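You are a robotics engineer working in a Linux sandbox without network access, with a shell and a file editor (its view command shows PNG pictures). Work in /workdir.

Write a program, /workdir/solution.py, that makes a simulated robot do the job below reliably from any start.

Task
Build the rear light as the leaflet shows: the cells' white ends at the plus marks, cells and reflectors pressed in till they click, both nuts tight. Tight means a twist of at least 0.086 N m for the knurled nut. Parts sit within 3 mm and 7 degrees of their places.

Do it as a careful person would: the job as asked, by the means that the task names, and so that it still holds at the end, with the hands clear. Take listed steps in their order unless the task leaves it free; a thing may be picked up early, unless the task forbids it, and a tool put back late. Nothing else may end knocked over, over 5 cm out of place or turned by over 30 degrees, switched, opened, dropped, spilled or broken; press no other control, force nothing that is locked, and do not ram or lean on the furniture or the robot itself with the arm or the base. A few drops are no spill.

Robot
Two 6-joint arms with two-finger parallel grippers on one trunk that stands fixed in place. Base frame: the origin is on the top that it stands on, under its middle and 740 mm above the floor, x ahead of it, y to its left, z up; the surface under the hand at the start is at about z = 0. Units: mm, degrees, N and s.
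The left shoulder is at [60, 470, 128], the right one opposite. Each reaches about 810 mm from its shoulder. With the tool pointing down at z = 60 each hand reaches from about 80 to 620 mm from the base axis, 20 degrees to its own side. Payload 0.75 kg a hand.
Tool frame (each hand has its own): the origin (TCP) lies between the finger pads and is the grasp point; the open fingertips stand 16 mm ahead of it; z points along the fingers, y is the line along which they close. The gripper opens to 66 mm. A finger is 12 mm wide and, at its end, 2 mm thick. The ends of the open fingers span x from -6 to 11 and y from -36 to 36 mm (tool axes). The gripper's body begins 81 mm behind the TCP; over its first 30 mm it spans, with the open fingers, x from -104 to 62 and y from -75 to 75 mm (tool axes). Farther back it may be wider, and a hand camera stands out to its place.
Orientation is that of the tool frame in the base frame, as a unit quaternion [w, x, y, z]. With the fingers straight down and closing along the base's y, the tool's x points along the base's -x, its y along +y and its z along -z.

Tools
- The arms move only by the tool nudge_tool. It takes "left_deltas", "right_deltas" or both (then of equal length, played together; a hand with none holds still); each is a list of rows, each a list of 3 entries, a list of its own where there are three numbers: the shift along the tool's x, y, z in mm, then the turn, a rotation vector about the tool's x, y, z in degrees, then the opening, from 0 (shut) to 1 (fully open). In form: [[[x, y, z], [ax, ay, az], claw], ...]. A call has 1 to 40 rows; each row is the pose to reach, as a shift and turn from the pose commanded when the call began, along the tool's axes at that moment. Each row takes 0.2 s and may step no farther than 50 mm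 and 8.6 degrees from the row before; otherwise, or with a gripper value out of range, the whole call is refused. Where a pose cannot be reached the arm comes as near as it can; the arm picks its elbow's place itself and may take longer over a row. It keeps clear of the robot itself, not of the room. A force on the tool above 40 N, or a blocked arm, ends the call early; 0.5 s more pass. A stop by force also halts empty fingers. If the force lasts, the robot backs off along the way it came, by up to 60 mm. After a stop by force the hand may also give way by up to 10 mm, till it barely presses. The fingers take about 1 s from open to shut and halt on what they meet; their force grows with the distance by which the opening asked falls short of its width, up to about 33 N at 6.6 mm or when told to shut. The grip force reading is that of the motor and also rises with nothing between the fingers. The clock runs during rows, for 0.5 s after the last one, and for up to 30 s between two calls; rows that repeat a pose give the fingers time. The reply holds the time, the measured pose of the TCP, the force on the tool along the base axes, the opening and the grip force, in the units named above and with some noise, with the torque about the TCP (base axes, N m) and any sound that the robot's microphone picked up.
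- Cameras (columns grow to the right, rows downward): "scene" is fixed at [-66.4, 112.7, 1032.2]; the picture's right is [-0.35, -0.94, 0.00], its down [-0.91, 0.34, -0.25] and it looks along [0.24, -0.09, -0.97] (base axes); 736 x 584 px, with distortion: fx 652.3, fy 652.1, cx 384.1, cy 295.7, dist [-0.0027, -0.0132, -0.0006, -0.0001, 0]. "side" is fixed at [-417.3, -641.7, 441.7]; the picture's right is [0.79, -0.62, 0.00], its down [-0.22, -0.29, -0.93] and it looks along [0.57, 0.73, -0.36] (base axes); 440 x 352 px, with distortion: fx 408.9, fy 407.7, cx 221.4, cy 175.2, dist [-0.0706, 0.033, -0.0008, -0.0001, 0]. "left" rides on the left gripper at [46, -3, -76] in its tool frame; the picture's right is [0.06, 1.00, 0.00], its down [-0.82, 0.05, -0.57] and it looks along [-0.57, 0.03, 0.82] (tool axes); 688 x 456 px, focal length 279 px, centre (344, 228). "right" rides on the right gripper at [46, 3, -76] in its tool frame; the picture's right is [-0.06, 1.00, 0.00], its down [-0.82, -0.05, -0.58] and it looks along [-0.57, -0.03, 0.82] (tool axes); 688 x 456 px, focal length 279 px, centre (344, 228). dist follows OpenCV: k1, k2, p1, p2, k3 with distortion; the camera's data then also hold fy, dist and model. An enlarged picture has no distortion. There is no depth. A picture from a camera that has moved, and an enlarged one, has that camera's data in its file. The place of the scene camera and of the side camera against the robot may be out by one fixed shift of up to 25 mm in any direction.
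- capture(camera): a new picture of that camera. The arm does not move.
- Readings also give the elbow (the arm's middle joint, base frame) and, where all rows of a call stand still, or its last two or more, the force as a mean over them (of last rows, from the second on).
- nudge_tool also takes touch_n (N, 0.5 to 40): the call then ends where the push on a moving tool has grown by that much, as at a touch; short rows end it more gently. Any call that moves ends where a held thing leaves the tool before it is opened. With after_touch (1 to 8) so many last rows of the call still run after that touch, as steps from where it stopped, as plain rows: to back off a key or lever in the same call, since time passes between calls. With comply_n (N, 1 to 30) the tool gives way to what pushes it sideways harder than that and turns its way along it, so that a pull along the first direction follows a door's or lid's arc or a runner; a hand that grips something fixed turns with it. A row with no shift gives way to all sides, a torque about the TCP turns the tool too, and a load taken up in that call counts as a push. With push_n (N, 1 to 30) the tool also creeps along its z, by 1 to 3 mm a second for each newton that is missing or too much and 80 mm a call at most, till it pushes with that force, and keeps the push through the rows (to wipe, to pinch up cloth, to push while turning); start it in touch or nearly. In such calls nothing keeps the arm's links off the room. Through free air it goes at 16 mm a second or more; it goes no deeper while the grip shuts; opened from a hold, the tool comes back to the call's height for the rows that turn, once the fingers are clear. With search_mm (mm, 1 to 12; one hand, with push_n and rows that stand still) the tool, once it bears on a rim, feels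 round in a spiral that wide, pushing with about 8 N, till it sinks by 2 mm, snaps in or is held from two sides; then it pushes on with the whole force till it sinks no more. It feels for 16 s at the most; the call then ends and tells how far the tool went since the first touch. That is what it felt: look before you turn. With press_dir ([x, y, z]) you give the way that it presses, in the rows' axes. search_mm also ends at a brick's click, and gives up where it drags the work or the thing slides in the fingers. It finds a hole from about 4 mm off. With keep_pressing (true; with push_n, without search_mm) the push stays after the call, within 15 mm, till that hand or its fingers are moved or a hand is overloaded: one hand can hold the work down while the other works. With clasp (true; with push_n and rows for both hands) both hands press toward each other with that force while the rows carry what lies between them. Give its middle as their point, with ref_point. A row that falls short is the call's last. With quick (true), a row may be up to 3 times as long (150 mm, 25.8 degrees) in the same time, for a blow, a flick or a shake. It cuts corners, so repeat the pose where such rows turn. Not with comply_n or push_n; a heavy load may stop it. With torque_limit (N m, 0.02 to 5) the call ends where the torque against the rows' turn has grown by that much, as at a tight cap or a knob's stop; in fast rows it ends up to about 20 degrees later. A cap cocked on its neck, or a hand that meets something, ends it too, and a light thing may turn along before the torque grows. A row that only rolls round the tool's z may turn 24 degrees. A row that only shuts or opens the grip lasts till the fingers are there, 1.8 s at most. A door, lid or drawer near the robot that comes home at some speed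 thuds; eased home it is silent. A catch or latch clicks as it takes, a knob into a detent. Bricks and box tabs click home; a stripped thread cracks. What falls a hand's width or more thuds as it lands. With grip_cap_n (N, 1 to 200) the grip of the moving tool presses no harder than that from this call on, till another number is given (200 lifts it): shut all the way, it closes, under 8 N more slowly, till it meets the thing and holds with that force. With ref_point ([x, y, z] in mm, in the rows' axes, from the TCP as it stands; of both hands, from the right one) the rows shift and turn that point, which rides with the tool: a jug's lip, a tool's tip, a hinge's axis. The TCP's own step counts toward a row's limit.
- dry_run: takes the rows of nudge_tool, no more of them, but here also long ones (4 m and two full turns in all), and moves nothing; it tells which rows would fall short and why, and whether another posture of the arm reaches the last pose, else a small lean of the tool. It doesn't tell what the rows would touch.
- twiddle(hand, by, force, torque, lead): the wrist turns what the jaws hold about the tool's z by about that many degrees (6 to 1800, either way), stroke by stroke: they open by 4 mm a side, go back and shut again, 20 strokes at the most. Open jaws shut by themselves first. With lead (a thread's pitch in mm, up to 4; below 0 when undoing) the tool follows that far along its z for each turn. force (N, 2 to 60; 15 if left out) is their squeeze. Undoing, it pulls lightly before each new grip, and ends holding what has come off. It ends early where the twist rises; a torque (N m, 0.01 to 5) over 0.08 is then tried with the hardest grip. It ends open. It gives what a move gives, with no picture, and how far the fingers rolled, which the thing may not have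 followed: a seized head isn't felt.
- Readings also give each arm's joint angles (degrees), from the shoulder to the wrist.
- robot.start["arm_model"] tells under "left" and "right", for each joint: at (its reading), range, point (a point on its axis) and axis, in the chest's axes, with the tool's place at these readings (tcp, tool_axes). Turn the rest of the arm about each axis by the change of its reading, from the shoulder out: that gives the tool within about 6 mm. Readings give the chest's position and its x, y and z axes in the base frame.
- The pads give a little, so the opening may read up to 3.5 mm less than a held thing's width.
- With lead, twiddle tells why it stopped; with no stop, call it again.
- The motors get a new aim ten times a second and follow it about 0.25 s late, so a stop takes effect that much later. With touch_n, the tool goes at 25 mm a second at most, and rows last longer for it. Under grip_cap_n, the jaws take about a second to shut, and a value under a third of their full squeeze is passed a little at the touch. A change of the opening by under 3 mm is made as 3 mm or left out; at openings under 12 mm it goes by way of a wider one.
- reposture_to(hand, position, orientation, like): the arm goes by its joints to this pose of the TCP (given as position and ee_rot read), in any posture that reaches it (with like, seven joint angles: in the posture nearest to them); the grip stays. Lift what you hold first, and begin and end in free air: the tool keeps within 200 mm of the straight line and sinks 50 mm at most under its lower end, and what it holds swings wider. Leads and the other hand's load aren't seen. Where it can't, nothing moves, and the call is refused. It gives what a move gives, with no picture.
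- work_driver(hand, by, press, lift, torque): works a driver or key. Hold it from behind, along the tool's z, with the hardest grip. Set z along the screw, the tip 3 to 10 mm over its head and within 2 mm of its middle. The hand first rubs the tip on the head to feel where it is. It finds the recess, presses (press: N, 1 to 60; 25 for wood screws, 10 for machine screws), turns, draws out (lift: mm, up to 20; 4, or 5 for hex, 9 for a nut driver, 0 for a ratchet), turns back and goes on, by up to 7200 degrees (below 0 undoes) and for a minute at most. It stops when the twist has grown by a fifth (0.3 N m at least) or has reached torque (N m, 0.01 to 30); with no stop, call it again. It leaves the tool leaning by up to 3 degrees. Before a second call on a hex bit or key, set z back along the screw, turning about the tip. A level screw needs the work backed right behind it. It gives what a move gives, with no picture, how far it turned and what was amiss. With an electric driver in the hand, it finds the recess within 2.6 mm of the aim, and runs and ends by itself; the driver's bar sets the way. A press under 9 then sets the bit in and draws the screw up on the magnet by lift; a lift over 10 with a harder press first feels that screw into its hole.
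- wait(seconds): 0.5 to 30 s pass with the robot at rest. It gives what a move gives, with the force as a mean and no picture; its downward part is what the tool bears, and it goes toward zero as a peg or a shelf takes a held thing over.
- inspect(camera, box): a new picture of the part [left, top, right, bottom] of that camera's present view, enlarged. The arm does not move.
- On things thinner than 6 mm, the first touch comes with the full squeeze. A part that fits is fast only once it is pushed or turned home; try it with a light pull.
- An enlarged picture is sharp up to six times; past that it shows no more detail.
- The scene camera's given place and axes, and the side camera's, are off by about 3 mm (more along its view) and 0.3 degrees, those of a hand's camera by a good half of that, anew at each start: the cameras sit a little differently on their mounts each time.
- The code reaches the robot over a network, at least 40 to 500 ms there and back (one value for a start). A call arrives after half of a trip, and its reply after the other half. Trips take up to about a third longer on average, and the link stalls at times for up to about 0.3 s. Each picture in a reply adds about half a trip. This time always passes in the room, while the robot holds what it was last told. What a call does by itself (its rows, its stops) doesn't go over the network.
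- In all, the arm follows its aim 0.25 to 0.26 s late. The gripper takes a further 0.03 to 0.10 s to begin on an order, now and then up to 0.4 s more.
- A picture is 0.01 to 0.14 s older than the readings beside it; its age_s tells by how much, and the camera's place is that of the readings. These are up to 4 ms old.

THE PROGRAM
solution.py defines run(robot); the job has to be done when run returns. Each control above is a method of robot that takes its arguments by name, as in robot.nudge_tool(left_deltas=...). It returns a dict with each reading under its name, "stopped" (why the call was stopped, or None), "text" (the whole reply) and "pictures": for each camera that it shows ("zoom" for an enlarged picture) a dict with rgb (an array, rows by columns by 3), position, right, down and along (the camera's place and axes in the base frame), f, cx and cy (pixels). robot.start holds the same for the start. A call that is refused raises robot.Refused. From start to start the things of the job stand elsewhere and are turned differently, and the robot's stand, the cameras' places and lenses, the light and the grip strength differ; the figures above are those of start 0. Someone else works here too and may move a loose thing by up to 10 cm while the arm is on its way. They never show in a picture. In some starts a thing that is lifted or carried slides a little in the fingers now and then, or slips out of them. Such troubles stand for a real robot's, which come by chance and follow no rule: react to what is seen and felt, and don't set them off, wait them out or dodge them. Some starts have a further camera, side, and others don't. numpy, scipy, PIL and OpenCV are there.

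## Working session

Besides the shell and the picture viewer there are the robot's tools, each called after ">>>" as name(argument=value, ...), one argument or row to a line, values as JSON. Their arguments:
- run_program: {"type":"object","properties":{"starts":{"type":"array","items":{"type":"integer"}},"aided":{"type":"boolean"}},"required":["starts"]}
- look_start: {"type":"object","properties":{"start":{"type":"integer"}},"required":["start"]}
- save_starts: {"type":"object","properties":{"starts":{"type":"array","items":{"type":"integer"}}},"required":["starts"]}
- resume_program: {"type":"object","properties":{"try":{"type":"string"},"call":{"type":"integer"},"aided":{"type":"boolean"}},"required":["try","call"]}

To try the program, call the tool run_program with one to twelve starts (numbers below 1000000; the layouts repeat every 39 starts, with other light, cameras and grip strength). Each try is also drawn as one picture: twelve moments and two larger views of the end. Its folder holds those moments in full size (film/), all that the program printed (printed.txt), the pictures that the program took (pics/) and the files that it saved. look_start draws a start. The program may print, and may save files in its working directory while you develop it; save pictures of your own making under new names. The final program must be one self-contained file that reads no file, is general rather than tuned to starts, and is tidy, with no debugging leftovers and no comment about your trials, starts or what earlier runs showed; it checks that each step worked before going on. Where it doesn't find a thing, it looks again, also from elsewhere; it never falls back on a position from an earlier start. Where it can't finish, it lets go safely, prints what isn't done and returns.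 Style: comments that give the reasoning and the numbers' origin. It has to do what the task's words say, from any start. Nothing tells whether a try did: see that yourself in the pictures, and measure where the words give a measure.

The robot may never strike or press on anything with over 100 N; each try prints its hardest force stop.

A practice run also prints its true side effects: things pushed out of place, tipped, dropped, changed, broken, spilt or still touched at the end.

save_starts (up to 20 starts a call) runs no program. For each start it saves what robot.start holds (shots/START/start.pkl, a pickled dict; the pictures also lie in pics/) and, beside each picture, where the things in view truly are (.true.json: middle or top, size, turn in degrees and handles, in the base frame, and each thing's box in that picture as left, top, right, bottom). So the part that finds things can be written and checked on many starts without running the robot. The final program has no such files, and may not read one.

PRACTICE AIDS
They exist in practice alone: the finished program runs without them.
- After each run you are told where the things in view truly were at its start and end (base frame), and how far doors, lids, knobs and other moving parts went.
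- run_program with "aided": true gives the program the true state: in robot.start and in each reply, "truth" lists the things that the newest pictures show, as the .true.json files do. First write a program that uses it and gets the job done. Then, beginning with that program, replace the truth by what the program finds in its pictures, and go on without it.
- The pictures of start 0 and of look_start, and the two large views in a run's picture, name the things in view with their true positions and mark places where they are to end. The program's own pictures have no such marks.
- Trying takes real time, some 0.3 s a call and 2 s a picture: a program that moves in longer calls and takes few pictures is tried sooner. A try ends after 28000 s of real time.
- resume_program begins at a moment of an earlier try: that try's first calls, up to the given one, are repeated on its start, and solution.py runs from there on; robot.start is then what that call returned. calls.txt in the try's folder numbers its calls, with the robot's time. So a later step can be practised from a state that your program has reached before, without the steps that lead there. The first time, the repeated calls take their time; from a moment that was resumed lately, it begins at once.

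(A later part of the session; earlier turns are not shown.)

```bash
cd /workdir && ls && wc -l src/* dev/dbg.py && cat b.sh && cat src/a_base.py src/d_arm.py
```

```text
b.sh
dev
pics
runs
shots
solution.py
src
src_old3
src_old4
start0
   70 src/a_base.py
  335 src/b_vision.py
  209 src/c_shapes.py
  347 src/d_arm.py
  127 src/e_scene.py
  116 src/f_plan.py
  206 src/g_job.py
  358 src/h_job.py
  114 dev/dbg.py
 1882 total
#!/bin/sh
cd /workdir && python3 dev/build.py solution.py src/[a-z]_*.py "$@" && python3 -c "exec(open('solution.py').read())"
import functools
import itertools
import math
import re

import cv2
import numpy as np
from scipy.spatial.transform import Rotation

# ----------------------------------------------------------------------------------------
# Geometry. Poses are 4 x 4 matrices; lengths are in mm and angles in degrees throughout.
# ----------------------------------------------------------------------------------------
EX, EY, EZ = np.eye(3)
DEG = math.pi / 180


def turn(vector):
    return cv2.Rodrigues(np.asarray(vector, float) * DEG)[0]


def turn_vector(R):
    return Rotation.from_matrix(R).as_rotvec() / DEG


def pose(position=(0, 0, 0), R=None, yaw=0.0):
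    T = np.eye(4)
    T[:3, :3] = turn(EZ * yaw) if R is None else R
    T[:3, 3] = position
    return T


def inverse(T):
    return pose(-T[:3, :3].T @ T[:3, 3], T[:3, :3].T)


def carry(T, points):
    return np.asarray(points, float) @ T[:3, :3].T + T[:3, 3]


def displaced(T, twist):
    """T shifted and turned about its own origin, both along the parent's axes."""
    return pose(T[:3, 3] + twist[:3], turn(twist[3:]) @ T[:3, :3])


def gap(T, start):
    """The twist that takes start to T."""
    return np.r_[T[:3, 3] - start[:3, 3], turn_vector(T[:3, :3] @ start[:3, :3].T)]


def heading(v):
    return math.atan2(v[1], v[0]) / DEG


def wrap(angle, period=360.0):
    return (angle + period / 2) % period - period / 2


def unit(v):
    v = np.asarray(v, float)
    return v / np.maximum(np.linalg.norm(v, axis=-1, keepdims=True), 1e-9)


def angle_between(a, b):
    return math.acos(np.clip(unit(a) @ unit(b), -1, 1)) / DEG


def norm(v):
    return float(np.linalg.norm(v))



# ----------------------------------------------------------------------------------------
# The arms. The joints run from the shoulder to the wrist's roll; side is 1 (left) or -1.
# ----------------------------------------------------------------------------------------
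UPPER_ARM, FOREARM, HAND = np.array([60.0, 0, 300]), 300.0, 199.6       # from start["arm_model"]
JOINT_LOW = np.array([-170, -100, 28, -170, 8, -168])       # a little inside the joints' ranges,
JOINT_HIGH = np.array([170, 68, 170, 170, 122, 168])        # and clear of a straight elbow or wrist
STIFFNESS = np.array([0.75, 4.6, 4.0, 0.18, 0.65, 0.18])    # N m a degree: torque reading against deflection
FULL_OPENING = 66.0
DOWN = np.diag([-1.0, 1, -1])


class Trouble(Exception):
    """A step did not go as it should."""


def shoulder(side):
    return np.array([60.0, 470 * side, 128])


def chain(q, side):
    """The tool's pose, and its twist per degree of each joint."""
    R, at = np.eye(3), shoulder(side)
    axes, points = [], []
    links = (0 * EZ, UPPER_ARM, FOREARM * EZ, 0 * EZ, 0 * EZ, HAND * EZ)
    for angle, axis, link in zip(q, (-side * EZ, EY, EY, -side * EZ, EY, -side * EZ), links):
        axes.append(R @ axis)
        points.append(at)
        R = R @ turn(axis * angle)
        at = at + R @ link
    return pose(at, R), np.c_[np.cross(axes, at - np.array(points)) * DEG, axes].T


def joints_for(T, side):
    """The joints for a tool pose, elbow up. Out of reach, the elbow comes out straight."""
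    wrist = T[:3, 3] - HAND * T[:3, 2] - shoulder(side)
    upper, kink = norm(UPPER_ARM), heading(UPPER_ARM[::-2])
    bend = math.acos(np.clip((wrist @ wrist - upper ** 2 - FOREARM ** 2) / (2 * upper * FOREARM), -1, 1))
    lean = heading((wrist[2], norm(wrist[:2])))
    lean -= heading((upper + FOREARM * math.cos(bend), FOREARM * math.sin(bend)))
    W = (turn(EZ * heading(wrist)) @ turn(EY * (lean + bend / DEG))).T @ T[:3, :3]
    return np.array([-side * heading(wrist), lean - kink, kink + bend / DEG, -side * heading(W[:2, 2]),
                     angle_between(W[:, 2], EZ), -side * heading((-W[2, 0], W[2, 1]))])


def camera_mount(side):
    """The hand camera in the tool's frame, as the robot's data have it."""
    axes = [[.0599 * side, .9982, 0], [-.8168, .049 * side, -.5748], [-.5737, .0344 * side, .8183]]
    return pose((46.5, -2.75 * side, -76.1), Rotation.from_matrix(np.transpose(axes)).as_matrix())


class Calibration:
    """Where the fingers truly are for given joint readings, learnt from sightings of the holder.

    The unknowns are each joint's zero, the shift and tilt of the arm's foot, and the shift and
    tilt of the fingers on the wrist.
    """
    SPREAD = np.array([1.5, 1, 1, 3, 2.5, 2.5, 12, 12, 3, 0.25, 0.25, 0.4, 0.3, 0.7, 0.15, 0.15])
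    FLOOR = np.diag([0.2, 0.2, 0.2, 0.05, 0.05, 0.05]) ** 2        # what this model leaves unexplained

    def __init__(self, side):
        self.side = side
        self.values = np.zeros(len(self.SPREAD))
        self.covariance = np.diag(self.SPREAD ** 2)
        self.sightings = []

    def predict(self, q):
        """The tool's true pose, and its twist per unit of each unknown."""
        v = self.values
        middle = pose((250, 0, 0))           # the foot tilts about the middle of the work
        foot = displaced(middle, np.r_[v[6:11], 0]) @ inverse(middle)
        T, J = chain(q + v[:6], self.side)
        T = foot @ T @ pose(v[11:14], turn(np.r_[v[14:], 0]))
        moves = [freedom(frame, (1, 1, 1), (1, 1, 0), T[:3, 3]) for frame in (middle, T)]
        return T, np.c_[J, moves[0], moves[1]]

    def joints(self, T, rounds=3):
        q = joints_for(T, self.side) - self.values[:6]
        for _ in range(rounds):
            model = chain(q + self.values[:6], self.side)[0]
            q = joints_for(model @ inverse(self.predict(q)[0]) @ T, self.side) - self.values[:6]
        return np.r_[q[:5], wrap(q[5])]

    def learn(self, q, T, covariance):
        self.sightings.append((q, T, np.linalg.inv(covariance + self.FLOOR)))
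        for _ in range(2):
            H, b = np.diag(self.SPREAD ** -2.0), -self.values / self.SPREAD ** 2
            for joints, seen, weight in self.sightings:
                expected, J = self.predict(joints)
                miss = gap(seen, expected)
                weight = weight / max(1.0, miss @ weight @ miss / 40) if seen is not T else weight
                H, b = H + J.T @ weight @ J, b + J.T @ weight @ miss
            self.covariance = np.linalg.inv(H)
            self.values = self.values + self.covariance @ b


class Arm:
    """Moves one arm's fingers to true poses, in spite of its soft, sticking joints."""

    def __init__(self, robot, name):
        self.robot, self.name = robot, name
        self.side = 1 if name == "left" else -1
        self.calibration = Calibration(self.side)
        self.mount, self.lens = camera_mount(self.side), None
        self.load = self.held = None         # what the fingers hold, and its pose in the tool's frame
        self.clicked = False
        self.read(robot.start)
        self.command, self.in_step = self.q.copy(), False
        self.claw = min(self.opening / FULL_OPENING, 1.0)
        self.learnt_lag = np.zeros((2, 6))

    def read(self, reply):
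        # The angles come rounded to 0.1 degrees, about 1 mm at the tool; its position is finer.
        q = np.delete(reply[self.name + "_joint angles"], 2)
        T, J = chain(q, self.side)
        miss = np.array(reply[self.name + "_position"]) - T[:3, 3]
        self.q = q + np.linalg.solve(J[:3].T @ J[:3] + 3 * np.eye(6), J[:3].T @ miss)
        self.opening = float(reply[self.name + "_opening"])
        self.force = np.array(reply.get(self.name + "_mean force", reply[self.name + "_ft_force"]))
        for sound in re.findall(r"\b(snap|click|pop)\b", reply["text"]):
            self.clicked = sound != "pop"    # a pop is a push fit that comes apart again
        self.reply = reply

    @property
    def tool(self):
        return self.calibration.predict(self.q)[0]

    @property
    def camera(self):
        return self.tool @ self.mount

    def effort(self, T):
        """0 for a comfortable pose, more near a straight elbow or the wrist's stop, infinite out of reach."""
        q = self.calibration.joints(T, rounds=1)
        if (q < JOINT_LOW).any() or (q > JOINT_HIGH).any():
            return math.inf
        return max(0, 52 - q[2]) * 0.25 + max(0, abs(q[5]) - 135) * 0.05

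    def within_reach(self, T):
        """T, drawn toward the shoulder as far as the elbow needs."""
        toward = np.r_[unit(shoulder(self.side)[:2] - T[:2, 3]), 0, 0, 0, 0]
        for _ in range(30):
            if self.calibration.joints(T, rounds=1)[2] > JOINT_LOW[2]:
                break
            T = displaced(T, toward * 6)
        return T

    def lag(self, q):
        """How far the joints stop from their command when they come rising (row 0) or falling."""
        reach = norm((chain(q, self.side)[0] @ [0, 0, -HAND, 1])[:2] - shoulder(self.side)[:2])
        return np.array([[-0.15, 0.3, 0.05, -0.2, -0.2, -0.25], [0.15, reach / 260, 0.95, 0.2, 0.2, 0.25]])

    def way_through(self, commands, step, turn_step):
        """Poses on straight lines through these joint commands. The tool turns as the joints do."""
        poses, last = [], self.command
        for q in commands:
            a, b = chain(last, self.side)[0], chain(q, self.side)[0]
            turning = np.abs([[-1, 0, 0, 0, 0, 1], [0, 0, 0, 1, 0, 0], [0, 1, 1, 0, 1, 0]] @ (q - last)).sum()
            count = max(1, math.ceil(norm(b[:3, 3] - a[:3, 3]) / step), math.ceil(turning / turn_step))
            for t in np.arange(1, count + 1) / count:
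                R = chain(last + t * (q - last), self.side)[0][:3, :3]
                poses.append(pose(a[:3, 3] + t * (b[:3, 3] - a[:3, 3]), R))
            last = q
        return poses

    def rows(self, start, poses):
        rows, last = [], 0 * EZ
        for T in poses:
            move = inverse(start) @ T
            vector = turn_vector(move[:3, :3])       # past half a turn it has to count on, not flip
            last = min(vector, vector - 360 * unit(vector), key=lambda v: norm(v - last))
            rows.append([move[:3, 3].tolist(), last.tolist(), self.claw])
        return {self.name + "_deltas": rows}

    def allows(self, *poses):
        """Whether the robot, which keeps clear of itself, would come down to the last of these poses."""
        way = self.way_through([self.calibration.joints(T) for T in poses], 150, 30)[-40:]
        reply = self.robot.dry_run(**self.rows(chain(self.command, self.side)[0], way))
        short = reply.get(self.name + " hand would fall short", "").split("(")[0]
        return str(len(way)) not in re.findall(r"\d+", short)

    def send(self, commands, opening=None, step=25.0, turn_step=7.5, hold=0, **options):
        """Plays the way through these joint commands."""
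        self.claw = self.claw if opening is None else float(np.clip(opening / FULL_OPENING, 0, 1))
        start, poses = chain(self.command, self.side)[0], self.way_through(commands, step, turn_step)
        poses += poses[-1:] * hold
        self.command = commands[-1]
        while poses:
            part, poses = poses[:40], poses[40:]
            self.read(self.robot.nudge_tool(**self.rows(start, part), **options))
            if self.reply["stopped"]:
                self.lose_step()
                raise Trouble(self.reply["stopped"])
            start = part[-1]
        if "short" in self.reply["text"]:
            self.lose_step()

    def set_fingers(self, opening, **options):
        self.send([self.command], opening, **options)

    @property
    def roll(self):
        """The wrist's angle, clockwise from the middle of its range."""
        return -self.side * self.q[5]

    def roll_to(self, angle, pace=23.0, **options):
        """Turns the wrist alone, by pace degrees a row."""
        self.send([np.r_[self.command[:5], -self.side * angle]], turn_step=pace, **options)

    def lose_step(self):
        """The robot has set its command itself; take it to lie amid the joints' play."""
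        self.command, self.in_step = self.q - self.lag(self.q).mean(0), False

    def get_in_step(self):
        """Rows count from the last command, so that has to be known. For free air only."""
        T = chain(self.command, self.side)[0]
        self.read(self.robot.reposture_to(
            hand=self.name, position=T[:3, 3].tolist(), like=np.insert(self.command, 2, 0).tolist(),
            orientation=np.roll(Rotation.from_matrix(T[:3, :3]).as_quat(), 1).tolist()))
        self.in_step = True

    def go(self, *poses, **options):
        """Through these true poses, each joint's command set ahead by what that joint will lag."""
        commands, last, command = [], self.q, self.command
        for T in poses:
            q = self.calibration.joints(T)
            falling, moving = (q < last).astype(int), np.abs(q - last) > 0.035
            lag = (self.lag(q) + self.learnt_lag)[falling, range(6)]
            command = np.where(moving, q - lag, command)
            commands.append(command)
            last = q
        self.send(commands, **options)
        self.learnt_lag[falling, range(6)] += np.clip(self.q - q, -0.5, 0.5) * moving
        self.learnt_lag = np.clip(self.learnt_lag, -0.7, 0.7)

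    def sunk(self, command, depth):
        """The command moved straight down, with everything else about it left as it is."""
        T = chain(command, self.side)[0]
        J = chain(self.q + self.calibration.values[:6], self.side)[1]
        way = chain(self.q, self.side)[1] @ np.linalg.solve(J, [0, 0, -depth, 0, 0, 0])
        return command + wrap(joints_for(displaced(T, np.r_[way[:3], 0, 0, 0]), self.side) - command)

    def wound(self, force):
        """How far the joints' commands must lead for the fingertips to exert this force.

        A command that merely lies deeper would also shove sideways and tip the hand.
        """
        T, J = chain(self.q + self.calibration.values[:6], self.side)
        return J.T @ np.r_[np.divide(force, DEG), np.cross(TIP_Z * T[:3, 2], force)] / 1000 / STIFFNESS

    def lower(self, T, most, way=-EZ):
        """Sinks to T. Where it is held up, it pushes that way ever harder, till something clicks or
        the push has grown to most. Gives the height that is left."""
        command, start = self.command, self.tool[2, 3]
        push, moving, self.clicked = 0, True, False
        for _ in range(30):
            height = self.tool[2, 3]
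            if height - T[2, 3] < 0.6 or self.clicked or (push >= most and not moving):
                break
            if norm(self.force) > 34:        # the robot itself stops at 40 N
                break
            depth = np.clip(height - T[2, 3], 1, 6) * moving
            push += 3 * (not moving)
            self.send([self.sunk(command, start - height + depth) + self.wound(push * way)], step=4, hold=1)
            moving = height - self.tool[2, 3] > max(0.5 * depth, 0.8)
        return self.tool[2, 3] - T[2, 3]

    def relax(self, depth=0.0):
        """Takes all strain off the joints, so that the hand neither jumps when the fingers let go
        nor sags, by more than depth, when it is shaken."""
        self.send([self.sunk(self.q - self.lag(self.q).mean(0), depth)], step=5)

    def lift(self, height):
        """Straight up. The first, short step takes up the joints' play."""
        self.go(raised(self.tool, 2), raised(self.tool, height), step=6)

    def miss(self, T, points):
        """How far some points of the tool are from where T has them: sideways, upward, and the angle."""
        now = self.tool
        off = np.atleast_2d(carry(now, points) - carry(T, points))
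        return np.linalg.norm(off[:, :2], axis=1).max(), off[:, 2].mean(), norm(gap(now, T)[3:])

    def come_down(self, T, points, tolerance, tries=6):
        """Lowers the tool through free air to T, till the points are within tolerance of their plumb lines.

        The joints stick when they turn back, so each correction goes with a step down. The last step
        corrects nothing: it shows that the tool will go on straight.
        """
        if not self.in_step:
            self.get_in_step()
        for attempt in range(tries):
            allowed = tolerance * (1 + 0.2 * attempt)
            self.go(raised(T, 16), raised(T, 12), step=8)
            for height in (9, 6, 3):
                aside, _, angle = self.miss(T, points)
                if aside < 0.7 * allowed and angle < 0.8:
                    break
                self.go(raised(T, height))
            self.send([self.sunk(self.command, self.miss(T, points)[1])], step=5)
            aside, above, angle = self.miss(T, points)
            if aside < allowed and angle < 1.3 and abs(above) < 2.2:
                return True
        return False

    def look(self, points=None):
        """A picture from the hand's camera, enlarged to show these points (camera's frame) if any."""
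        if points is None:
            picture = self.robot.capture(camera=self.name)["pictures"][self.name]
        else:
            pixels, size = self.lens.project(points), self.lens.size
            share = np.clip(((np.ptp(pixels, axis=0) + 50) / size).max(), 0.36, 1)
            corner = np.clip((pixels.min(0) + pixels.max(0) - share * size) / 2, 0, size * (1 - share))
            box = [int(v) for v in (*corner, *(corner + share * size))]
            picture = self.robot.inspect(camera=self.name, box=box)["pictures"]["zoom"]
        view = View(picture, [carry(inverse(self.mount), o) for o in finger_outlines(self.opening)])
        self.q = self.q + wrap(joints_for(view.pose @ inverse(camera_mount(self.side)), self.side) - self.q)
        return view

    def find_mount(self):
        """The camera sits a little off its place; the edges of the open fingers tell how."""
        self.lens = View(self.robot.capture(camera=self.name)["pictures"][self.name])
        seen = inverse(camera_mount(self.side))
        free = freedom(np.eye(4), (1.5, 1.5, 2), (0.15, 0.15, 0.15), seen[:3, 3])
        fit = search(fingers_shape(self.opening), seen, [self.lens], free)
        if fit.share > 0.6:
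            self.mount = inverse(fit.pose)
        return fit.share > 0.6

    def sight(self, view, shape, T, play=None, others=()):
        """Fits a shape that is expected at T and learns from it where the arm is. play holds the twists
        (camera's frame) by which the thing itself may be off. Gives the fit."""
        tool, J = self.calibration.predict(self.q)
        camera = tool @ self.mount
        seen = inverse(camera) @ T
        effect = -freedom(inverse(camera) @ pose(tool[:3, 3]), (1, 1, 1), (1, 1, 1), seen[:3, 3])
        doubt = np.linalg.cholesky(J @ self.calibration.covariance @ J.T + 4 * Calibration.FLOOR)
        play = np.zeros((6, 1)) if play is None else play
        fit = search(shape, seen, [view], np.c_[effect @ doubt, play], others)
        if fit.share > 0.45 and fit.count > 30:
            back = np.linalg.inv(effect)
            self.calibration.learn(self.q.copy(), displaced(tool, back @ gap(fit.pose, seen)),
                                   back @ (fit.covariance + play @ play.T) @ back.T)
        return fit


def raised(T, height):
    return displaced(T, [0, 0, height, 0, 0, 0])
```

```bash
cd /workdir && cat src/g_job.py
```

```text
# ----------------------------------------------------------------------------------------
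# The workplace. The world's frame is the scene camera's, set down so that the holder stands at z = 0.
# ----------------------------------------------------------------------------------------
PARTS = (COVER, BOARD, REFLECTOR, CELL, NUT, CUP)        # the large ones first: they hide look-alikes
FOUND = 0.6                                              # the least quality of a true match


def hand_pose(x, y, z, yaw=0.0):
    return pose((x, y, z), turn(EZ * yaw) @ DOWN)


def at_height(T, z):
    return raised(T, z - T[2, 3])


def settled(kind, T):
    """A measured pose without the tilt and height that a thing on the table cannot have."""
    if kind is CELL:
        across = unit(np.cross(EZ, T[:3, 0]))
        T = pose(T[:3, 3], np.c_[T[:3, 0], across, np.cross(T[:3, 0], across)])
    if T[2, 3] > kind.rest + (1.5 if kind is CELL else 4):
        return T
    return pose((*T[:2, 3], kind.rest), yaw=heading(T[:3, 0]))


class Workplace:
    """Knows what stands where, and moves the hands among it."""

    def __init__(self, robot):
        self.robot = robot
        self.arms = [Arm(robot, "left"), Arm(robot, "right")]
        self.busy = None                     # the arm that is over the table
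        self.holder = self.scene_camera = None
        self.fixed, self.fitted, self.loose = [Thing(ROBOT, pose())], [], []
        self.surveyed, self.missed = False, []

    @property
    def things(self):
        return self.fixed + self.fitted + self.loose

    def apart_from(self, part):
        return [thing for thing in self.things if thing is not part]

    # ---- Moving about -------------------------------------------------------------------

    def in_lane(self, T):
        """T, moved along x to where the hand can turn clear of mast, arm's foot and leaflet."""
        T = T.copy()
        T[0, 3] = max(T[0, 3], 170 + 0.6 * np.clip(abs(T[1, 3]) - 300, 0, 150))
        for thing in self.fixed:
            while thing.kind is LEAFLET and thing.distance(T[None, :3, 3] + 81 * EZ)[0] < 135:
                T[0, 3] -= 5
        return T

    def allowed(self, arm, T):
        """Near itself the robot has the last word. It is asked with 6 mm to spare toward the mast."""
        if self.fixed[0].distance(T[None, :3, 3])[0] > 140:
            return True
        nearer = displaced(T, np.r_[-6 * unit(T[:2, 3]), 0, 0, 0, 0])
        return arm.allows(self.in_lane(at_height(T, 200)), raised(T, 60), nearer)

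    def travel(self, arm, T, opening=None):
        """Up as far as the things under the way need, across, and down to T."""
        if not arm.in_step:
            arm.get_in_step()
        way = [arm.tool, T]
        if norm(gap(*way)[:2]) > 40 or norm(gap(*way)[3:]) > 20:
            way[1:1] = [self.in_lane(P) for P in way]
        line = np.vstack([np.linspace(a[:3, 3], b[:3, 3], 40) for a, b in zip(way, way[1:])]) * [1, 1, 0]
        width, under = 60, TIP_Z
        if arm.load:
            points = carry(arm.held, arm.load.kind.shape.points[:, :3])
            width = max(width, arm.load.kind.size + 20)
            under = max(under, *(-(points @ P[2, :3]).min() for P in way))
        top = max([thing.kind.top + thing.pose[2, 3] for thing in self.things
                   if thing.kind not in (ROBOT, LEAFLET) and thing.distance(line).min() < width], default=0)
        cruise = max(top, 22) + under + 12   # 22 mm is the tallest part, wherever it may have got to
        if way[0][2, 3] < cruise - 5:
            arm.go(arm.within_reach(at_height(way[0], cruise)), step=15)
        level = [arm.within_reach(at_height(P, max(cruise, min(way[0][2, 3], T[2, 3])))) for P in way[1:]]
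        arm.go(*level, opening=opening)
        if abs(level[-1][2, 3] - T[2, 3]) > 1:
            arm.go(T, step=15)

    def park(self, arm):
        """To the arm's own side, out of the other's way and of the scene camera's view."""
        if not arm.in_step:
            arm.get_in_step()
        arm.go(arm.within_reach(at_height(arm.tool, max(arm.tool[2, 3], 130))))
        arm.go(arm.within_reach(self.in_lane(arm.tool)), hand_pose(300, 420 * arm.side, 250),
               hand_pose(306, 642 * arm.side, 250), opening=FULL_OPENING)

    def use(self, arm):
        """Only one arm at a time is over the table."""
        if self.busy not in (None, arm):
            self.park(self.busy)
        self.busy = arm
        if arm and len(arm.calibration.sightings) < 3:
            self.calibrate(arm)

    def upright_over(self, point):
        """The better arm to stand straight over a point, and its tool's pose there with the wrist unturned."""
        poses = {arm: hand_pose(*point, heading(point - shoulder(arm.side))) for arm in self.arms}
        arm = min(self.arms, key=lambda arm: arm.effort(poses[arm]) + arm.effort(raised(poses[arm], 30))
                  + 4 * (arm is not self.busy))
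        self.use(arm)
        return arm, poses[arm]

    # ---- Looking ------------------------------------------------------------------------

    def survey(self):
        """Finds the holder, the leaflet, the tray and the loose parts in the scene camera."""
        self.use(None)
        view = scene_view(self.robot)
        if self.holder is None:
            found = find(HOLDER, view, view.pose, area=np.array([[60, -200], [440, 200]]), height=15, tries=2)
            if not found or found[0].quality < FOUND:
                raise Trouble("the holder is not to be seen")
            T = found[0].pose
            self.holder = Thing(HOLDER, pose((*T[:2, 3], 0), yaw=heading(T[:3, 0])))
            self.scene_camera = raised(view.pose, -T[2, 3])
        self.fixed[1:], self.loose = [self.holder], []
        for kind in (LEAFLET, *PARTS, TRAY):
            wanted = kind.count - sum(thing.kind is kind for thing in self.fitted)
            found = find(kind, view, self.scene_camera, self.things) if wanted else []
            # What a hand has twice failed to see where this camera shows it is only a look-alike.
            found = [thing for thing in found if thing.quality > FOUND and
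                     sum(norm(gap(thing.pose, T)[:2]) < 8 for T in self.missed) < 2]
            for thing in found[:wanted]:
                thing.pose = settled(kind, thing.pose)
                (self.loose if kind in PARTS else self.fixed).append(thing)
        self.surveyed = True

    def sweep(self, kind):
        """Looks for a part with the hands' cameras, first round the mast, which hides it from the scene camera."""
        for (x, yaw), y in itertools.product(((190, 180), (240, 0), (400, 0)), (40, 220, 400, -40, -220, -400)):
            arm = self.arms[y < 0]
            self.use(arm)
            self.travel(arm, arm.within_reach(self.in_lane(hand_pose(x, y, 170, yaw))), FULL_OPENING)
            middle = carry(arm.camera, [0, -60, 250])[:2]
            found = find(kind, arm.look(), arm.camera, self.things, np.array([middle - 120, middle + 120]))
            if found and found[0].quality > FOUND:
                self.loose.append(Thing(kind, settled(kind, found[0].pose)))
                return
        raise Trouble(f"no {kind.name} is to be seen")

    def in_the_way(self, arm, part):
        """What may hide a part from the hand's camera."""
        load = [(arm.load.kind.shape, inverse(arm.mount) @ arm.held)] if arm.load else []
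        return occluders(self.apart_from(part), arm.camera) + load

    def sight_holder(self, arm):
        return arm.sight(arm.look(), HOLDER.shape, self.holder.pose, others=self.in_the_way(arm, self.holder))

    def calibrate(self, arm):
        """Looks at the holder with the wrist turned four ways: that tells the joints' errors apart."""
        x, y = self.holder.pose[:2, 3]
        for z, yaw, side in ((170, 0, 20), (115, 70, 0), (110, -90, 30), (120, -180, 0), (105, 0, -25)):
            self.travel(arm, arm.within_reach(hand_pose(x, y + side * arm.side, z, yaw * arm.side)), FULL_OPENING)
            if not arm.calibration.sightings:
                arm.find_mount()
            self.sight_holder(arm)
        if len(arm.calibration.sightings) < 3:
            raise Trouble(f"the {arm.name} hand's camera does not make out the holder")

    def measure(self, arm, part):
        """A wide and a close look at a loose part under the hand."""
        kind = part.kind
        for close in (False, True):
            seen = inverse(arm.camera) @ part.pose
            view = arm.look(carry(seen, kind.shape.points[:, :3]) if close else None)
            play = resting_freedom(kind, seen, 3, 3, 0.7, 0.5)
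            fit = arm.sight(view, kind.near if close else kind.shape, part.pose, play, self.in_the_way(arm, part))
            if fit.share < 0.5 or fit.count < 25:
                self.missed.append(part.pose)
                self.surveyed = False
                raise Trouble(f"the {kind.name} is not where it was seen")
            part.pose = settled(kind, arm.camera @ fit.pose)

    def check_hand(self, arm):
        """Measures where the part sits in the fingers; it may have slid or swung between them."""
        kind = arm.load.kind
        seen = inverse(arm.mount) @ arm.held
        view = arm.look(carry(seen, kind.shape.points[:, :3]))
        pads = inverse(arm.mount) @ pose(PADS)
        for doubt in (1, 3):
            fit = search(kind.near, seen, [view], doubt * freedom(pads, (1.5, 0.4, 1.5), (1, 4, 1), seen[:3, 3]))
            if fit.share > 0.5 and fit.count > 20:
                arm.held = arm.mount @ fit.pose
                return
        raise Trouble(f"the {kind.name} is not to be made out between the fingers")

    def check_place(self, arm, part):
        """Measures a part on the holder, from over it. False if it is not there."""
        kind = part.kind
        seen = inverse(arm.camera) @ part.pose
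        view = arm.look(carry(seen, kind.shape.points[:, :3]))
        free = freedom(seen, (1, 1, 1.2), (1.5 * (kind is not CELL), 1.5, 2 * (kind.period > 0)), seen[:3, 3])
        for doubt in (1, 4):
            fit = search(kind.near, seen, [view], doubt * free, self.in_the_way(arm, part))
            if fit.share > 0.6 and fit.count > 25:
                part.pose = arm.camera @ fit.pose
                return True
        return False
```

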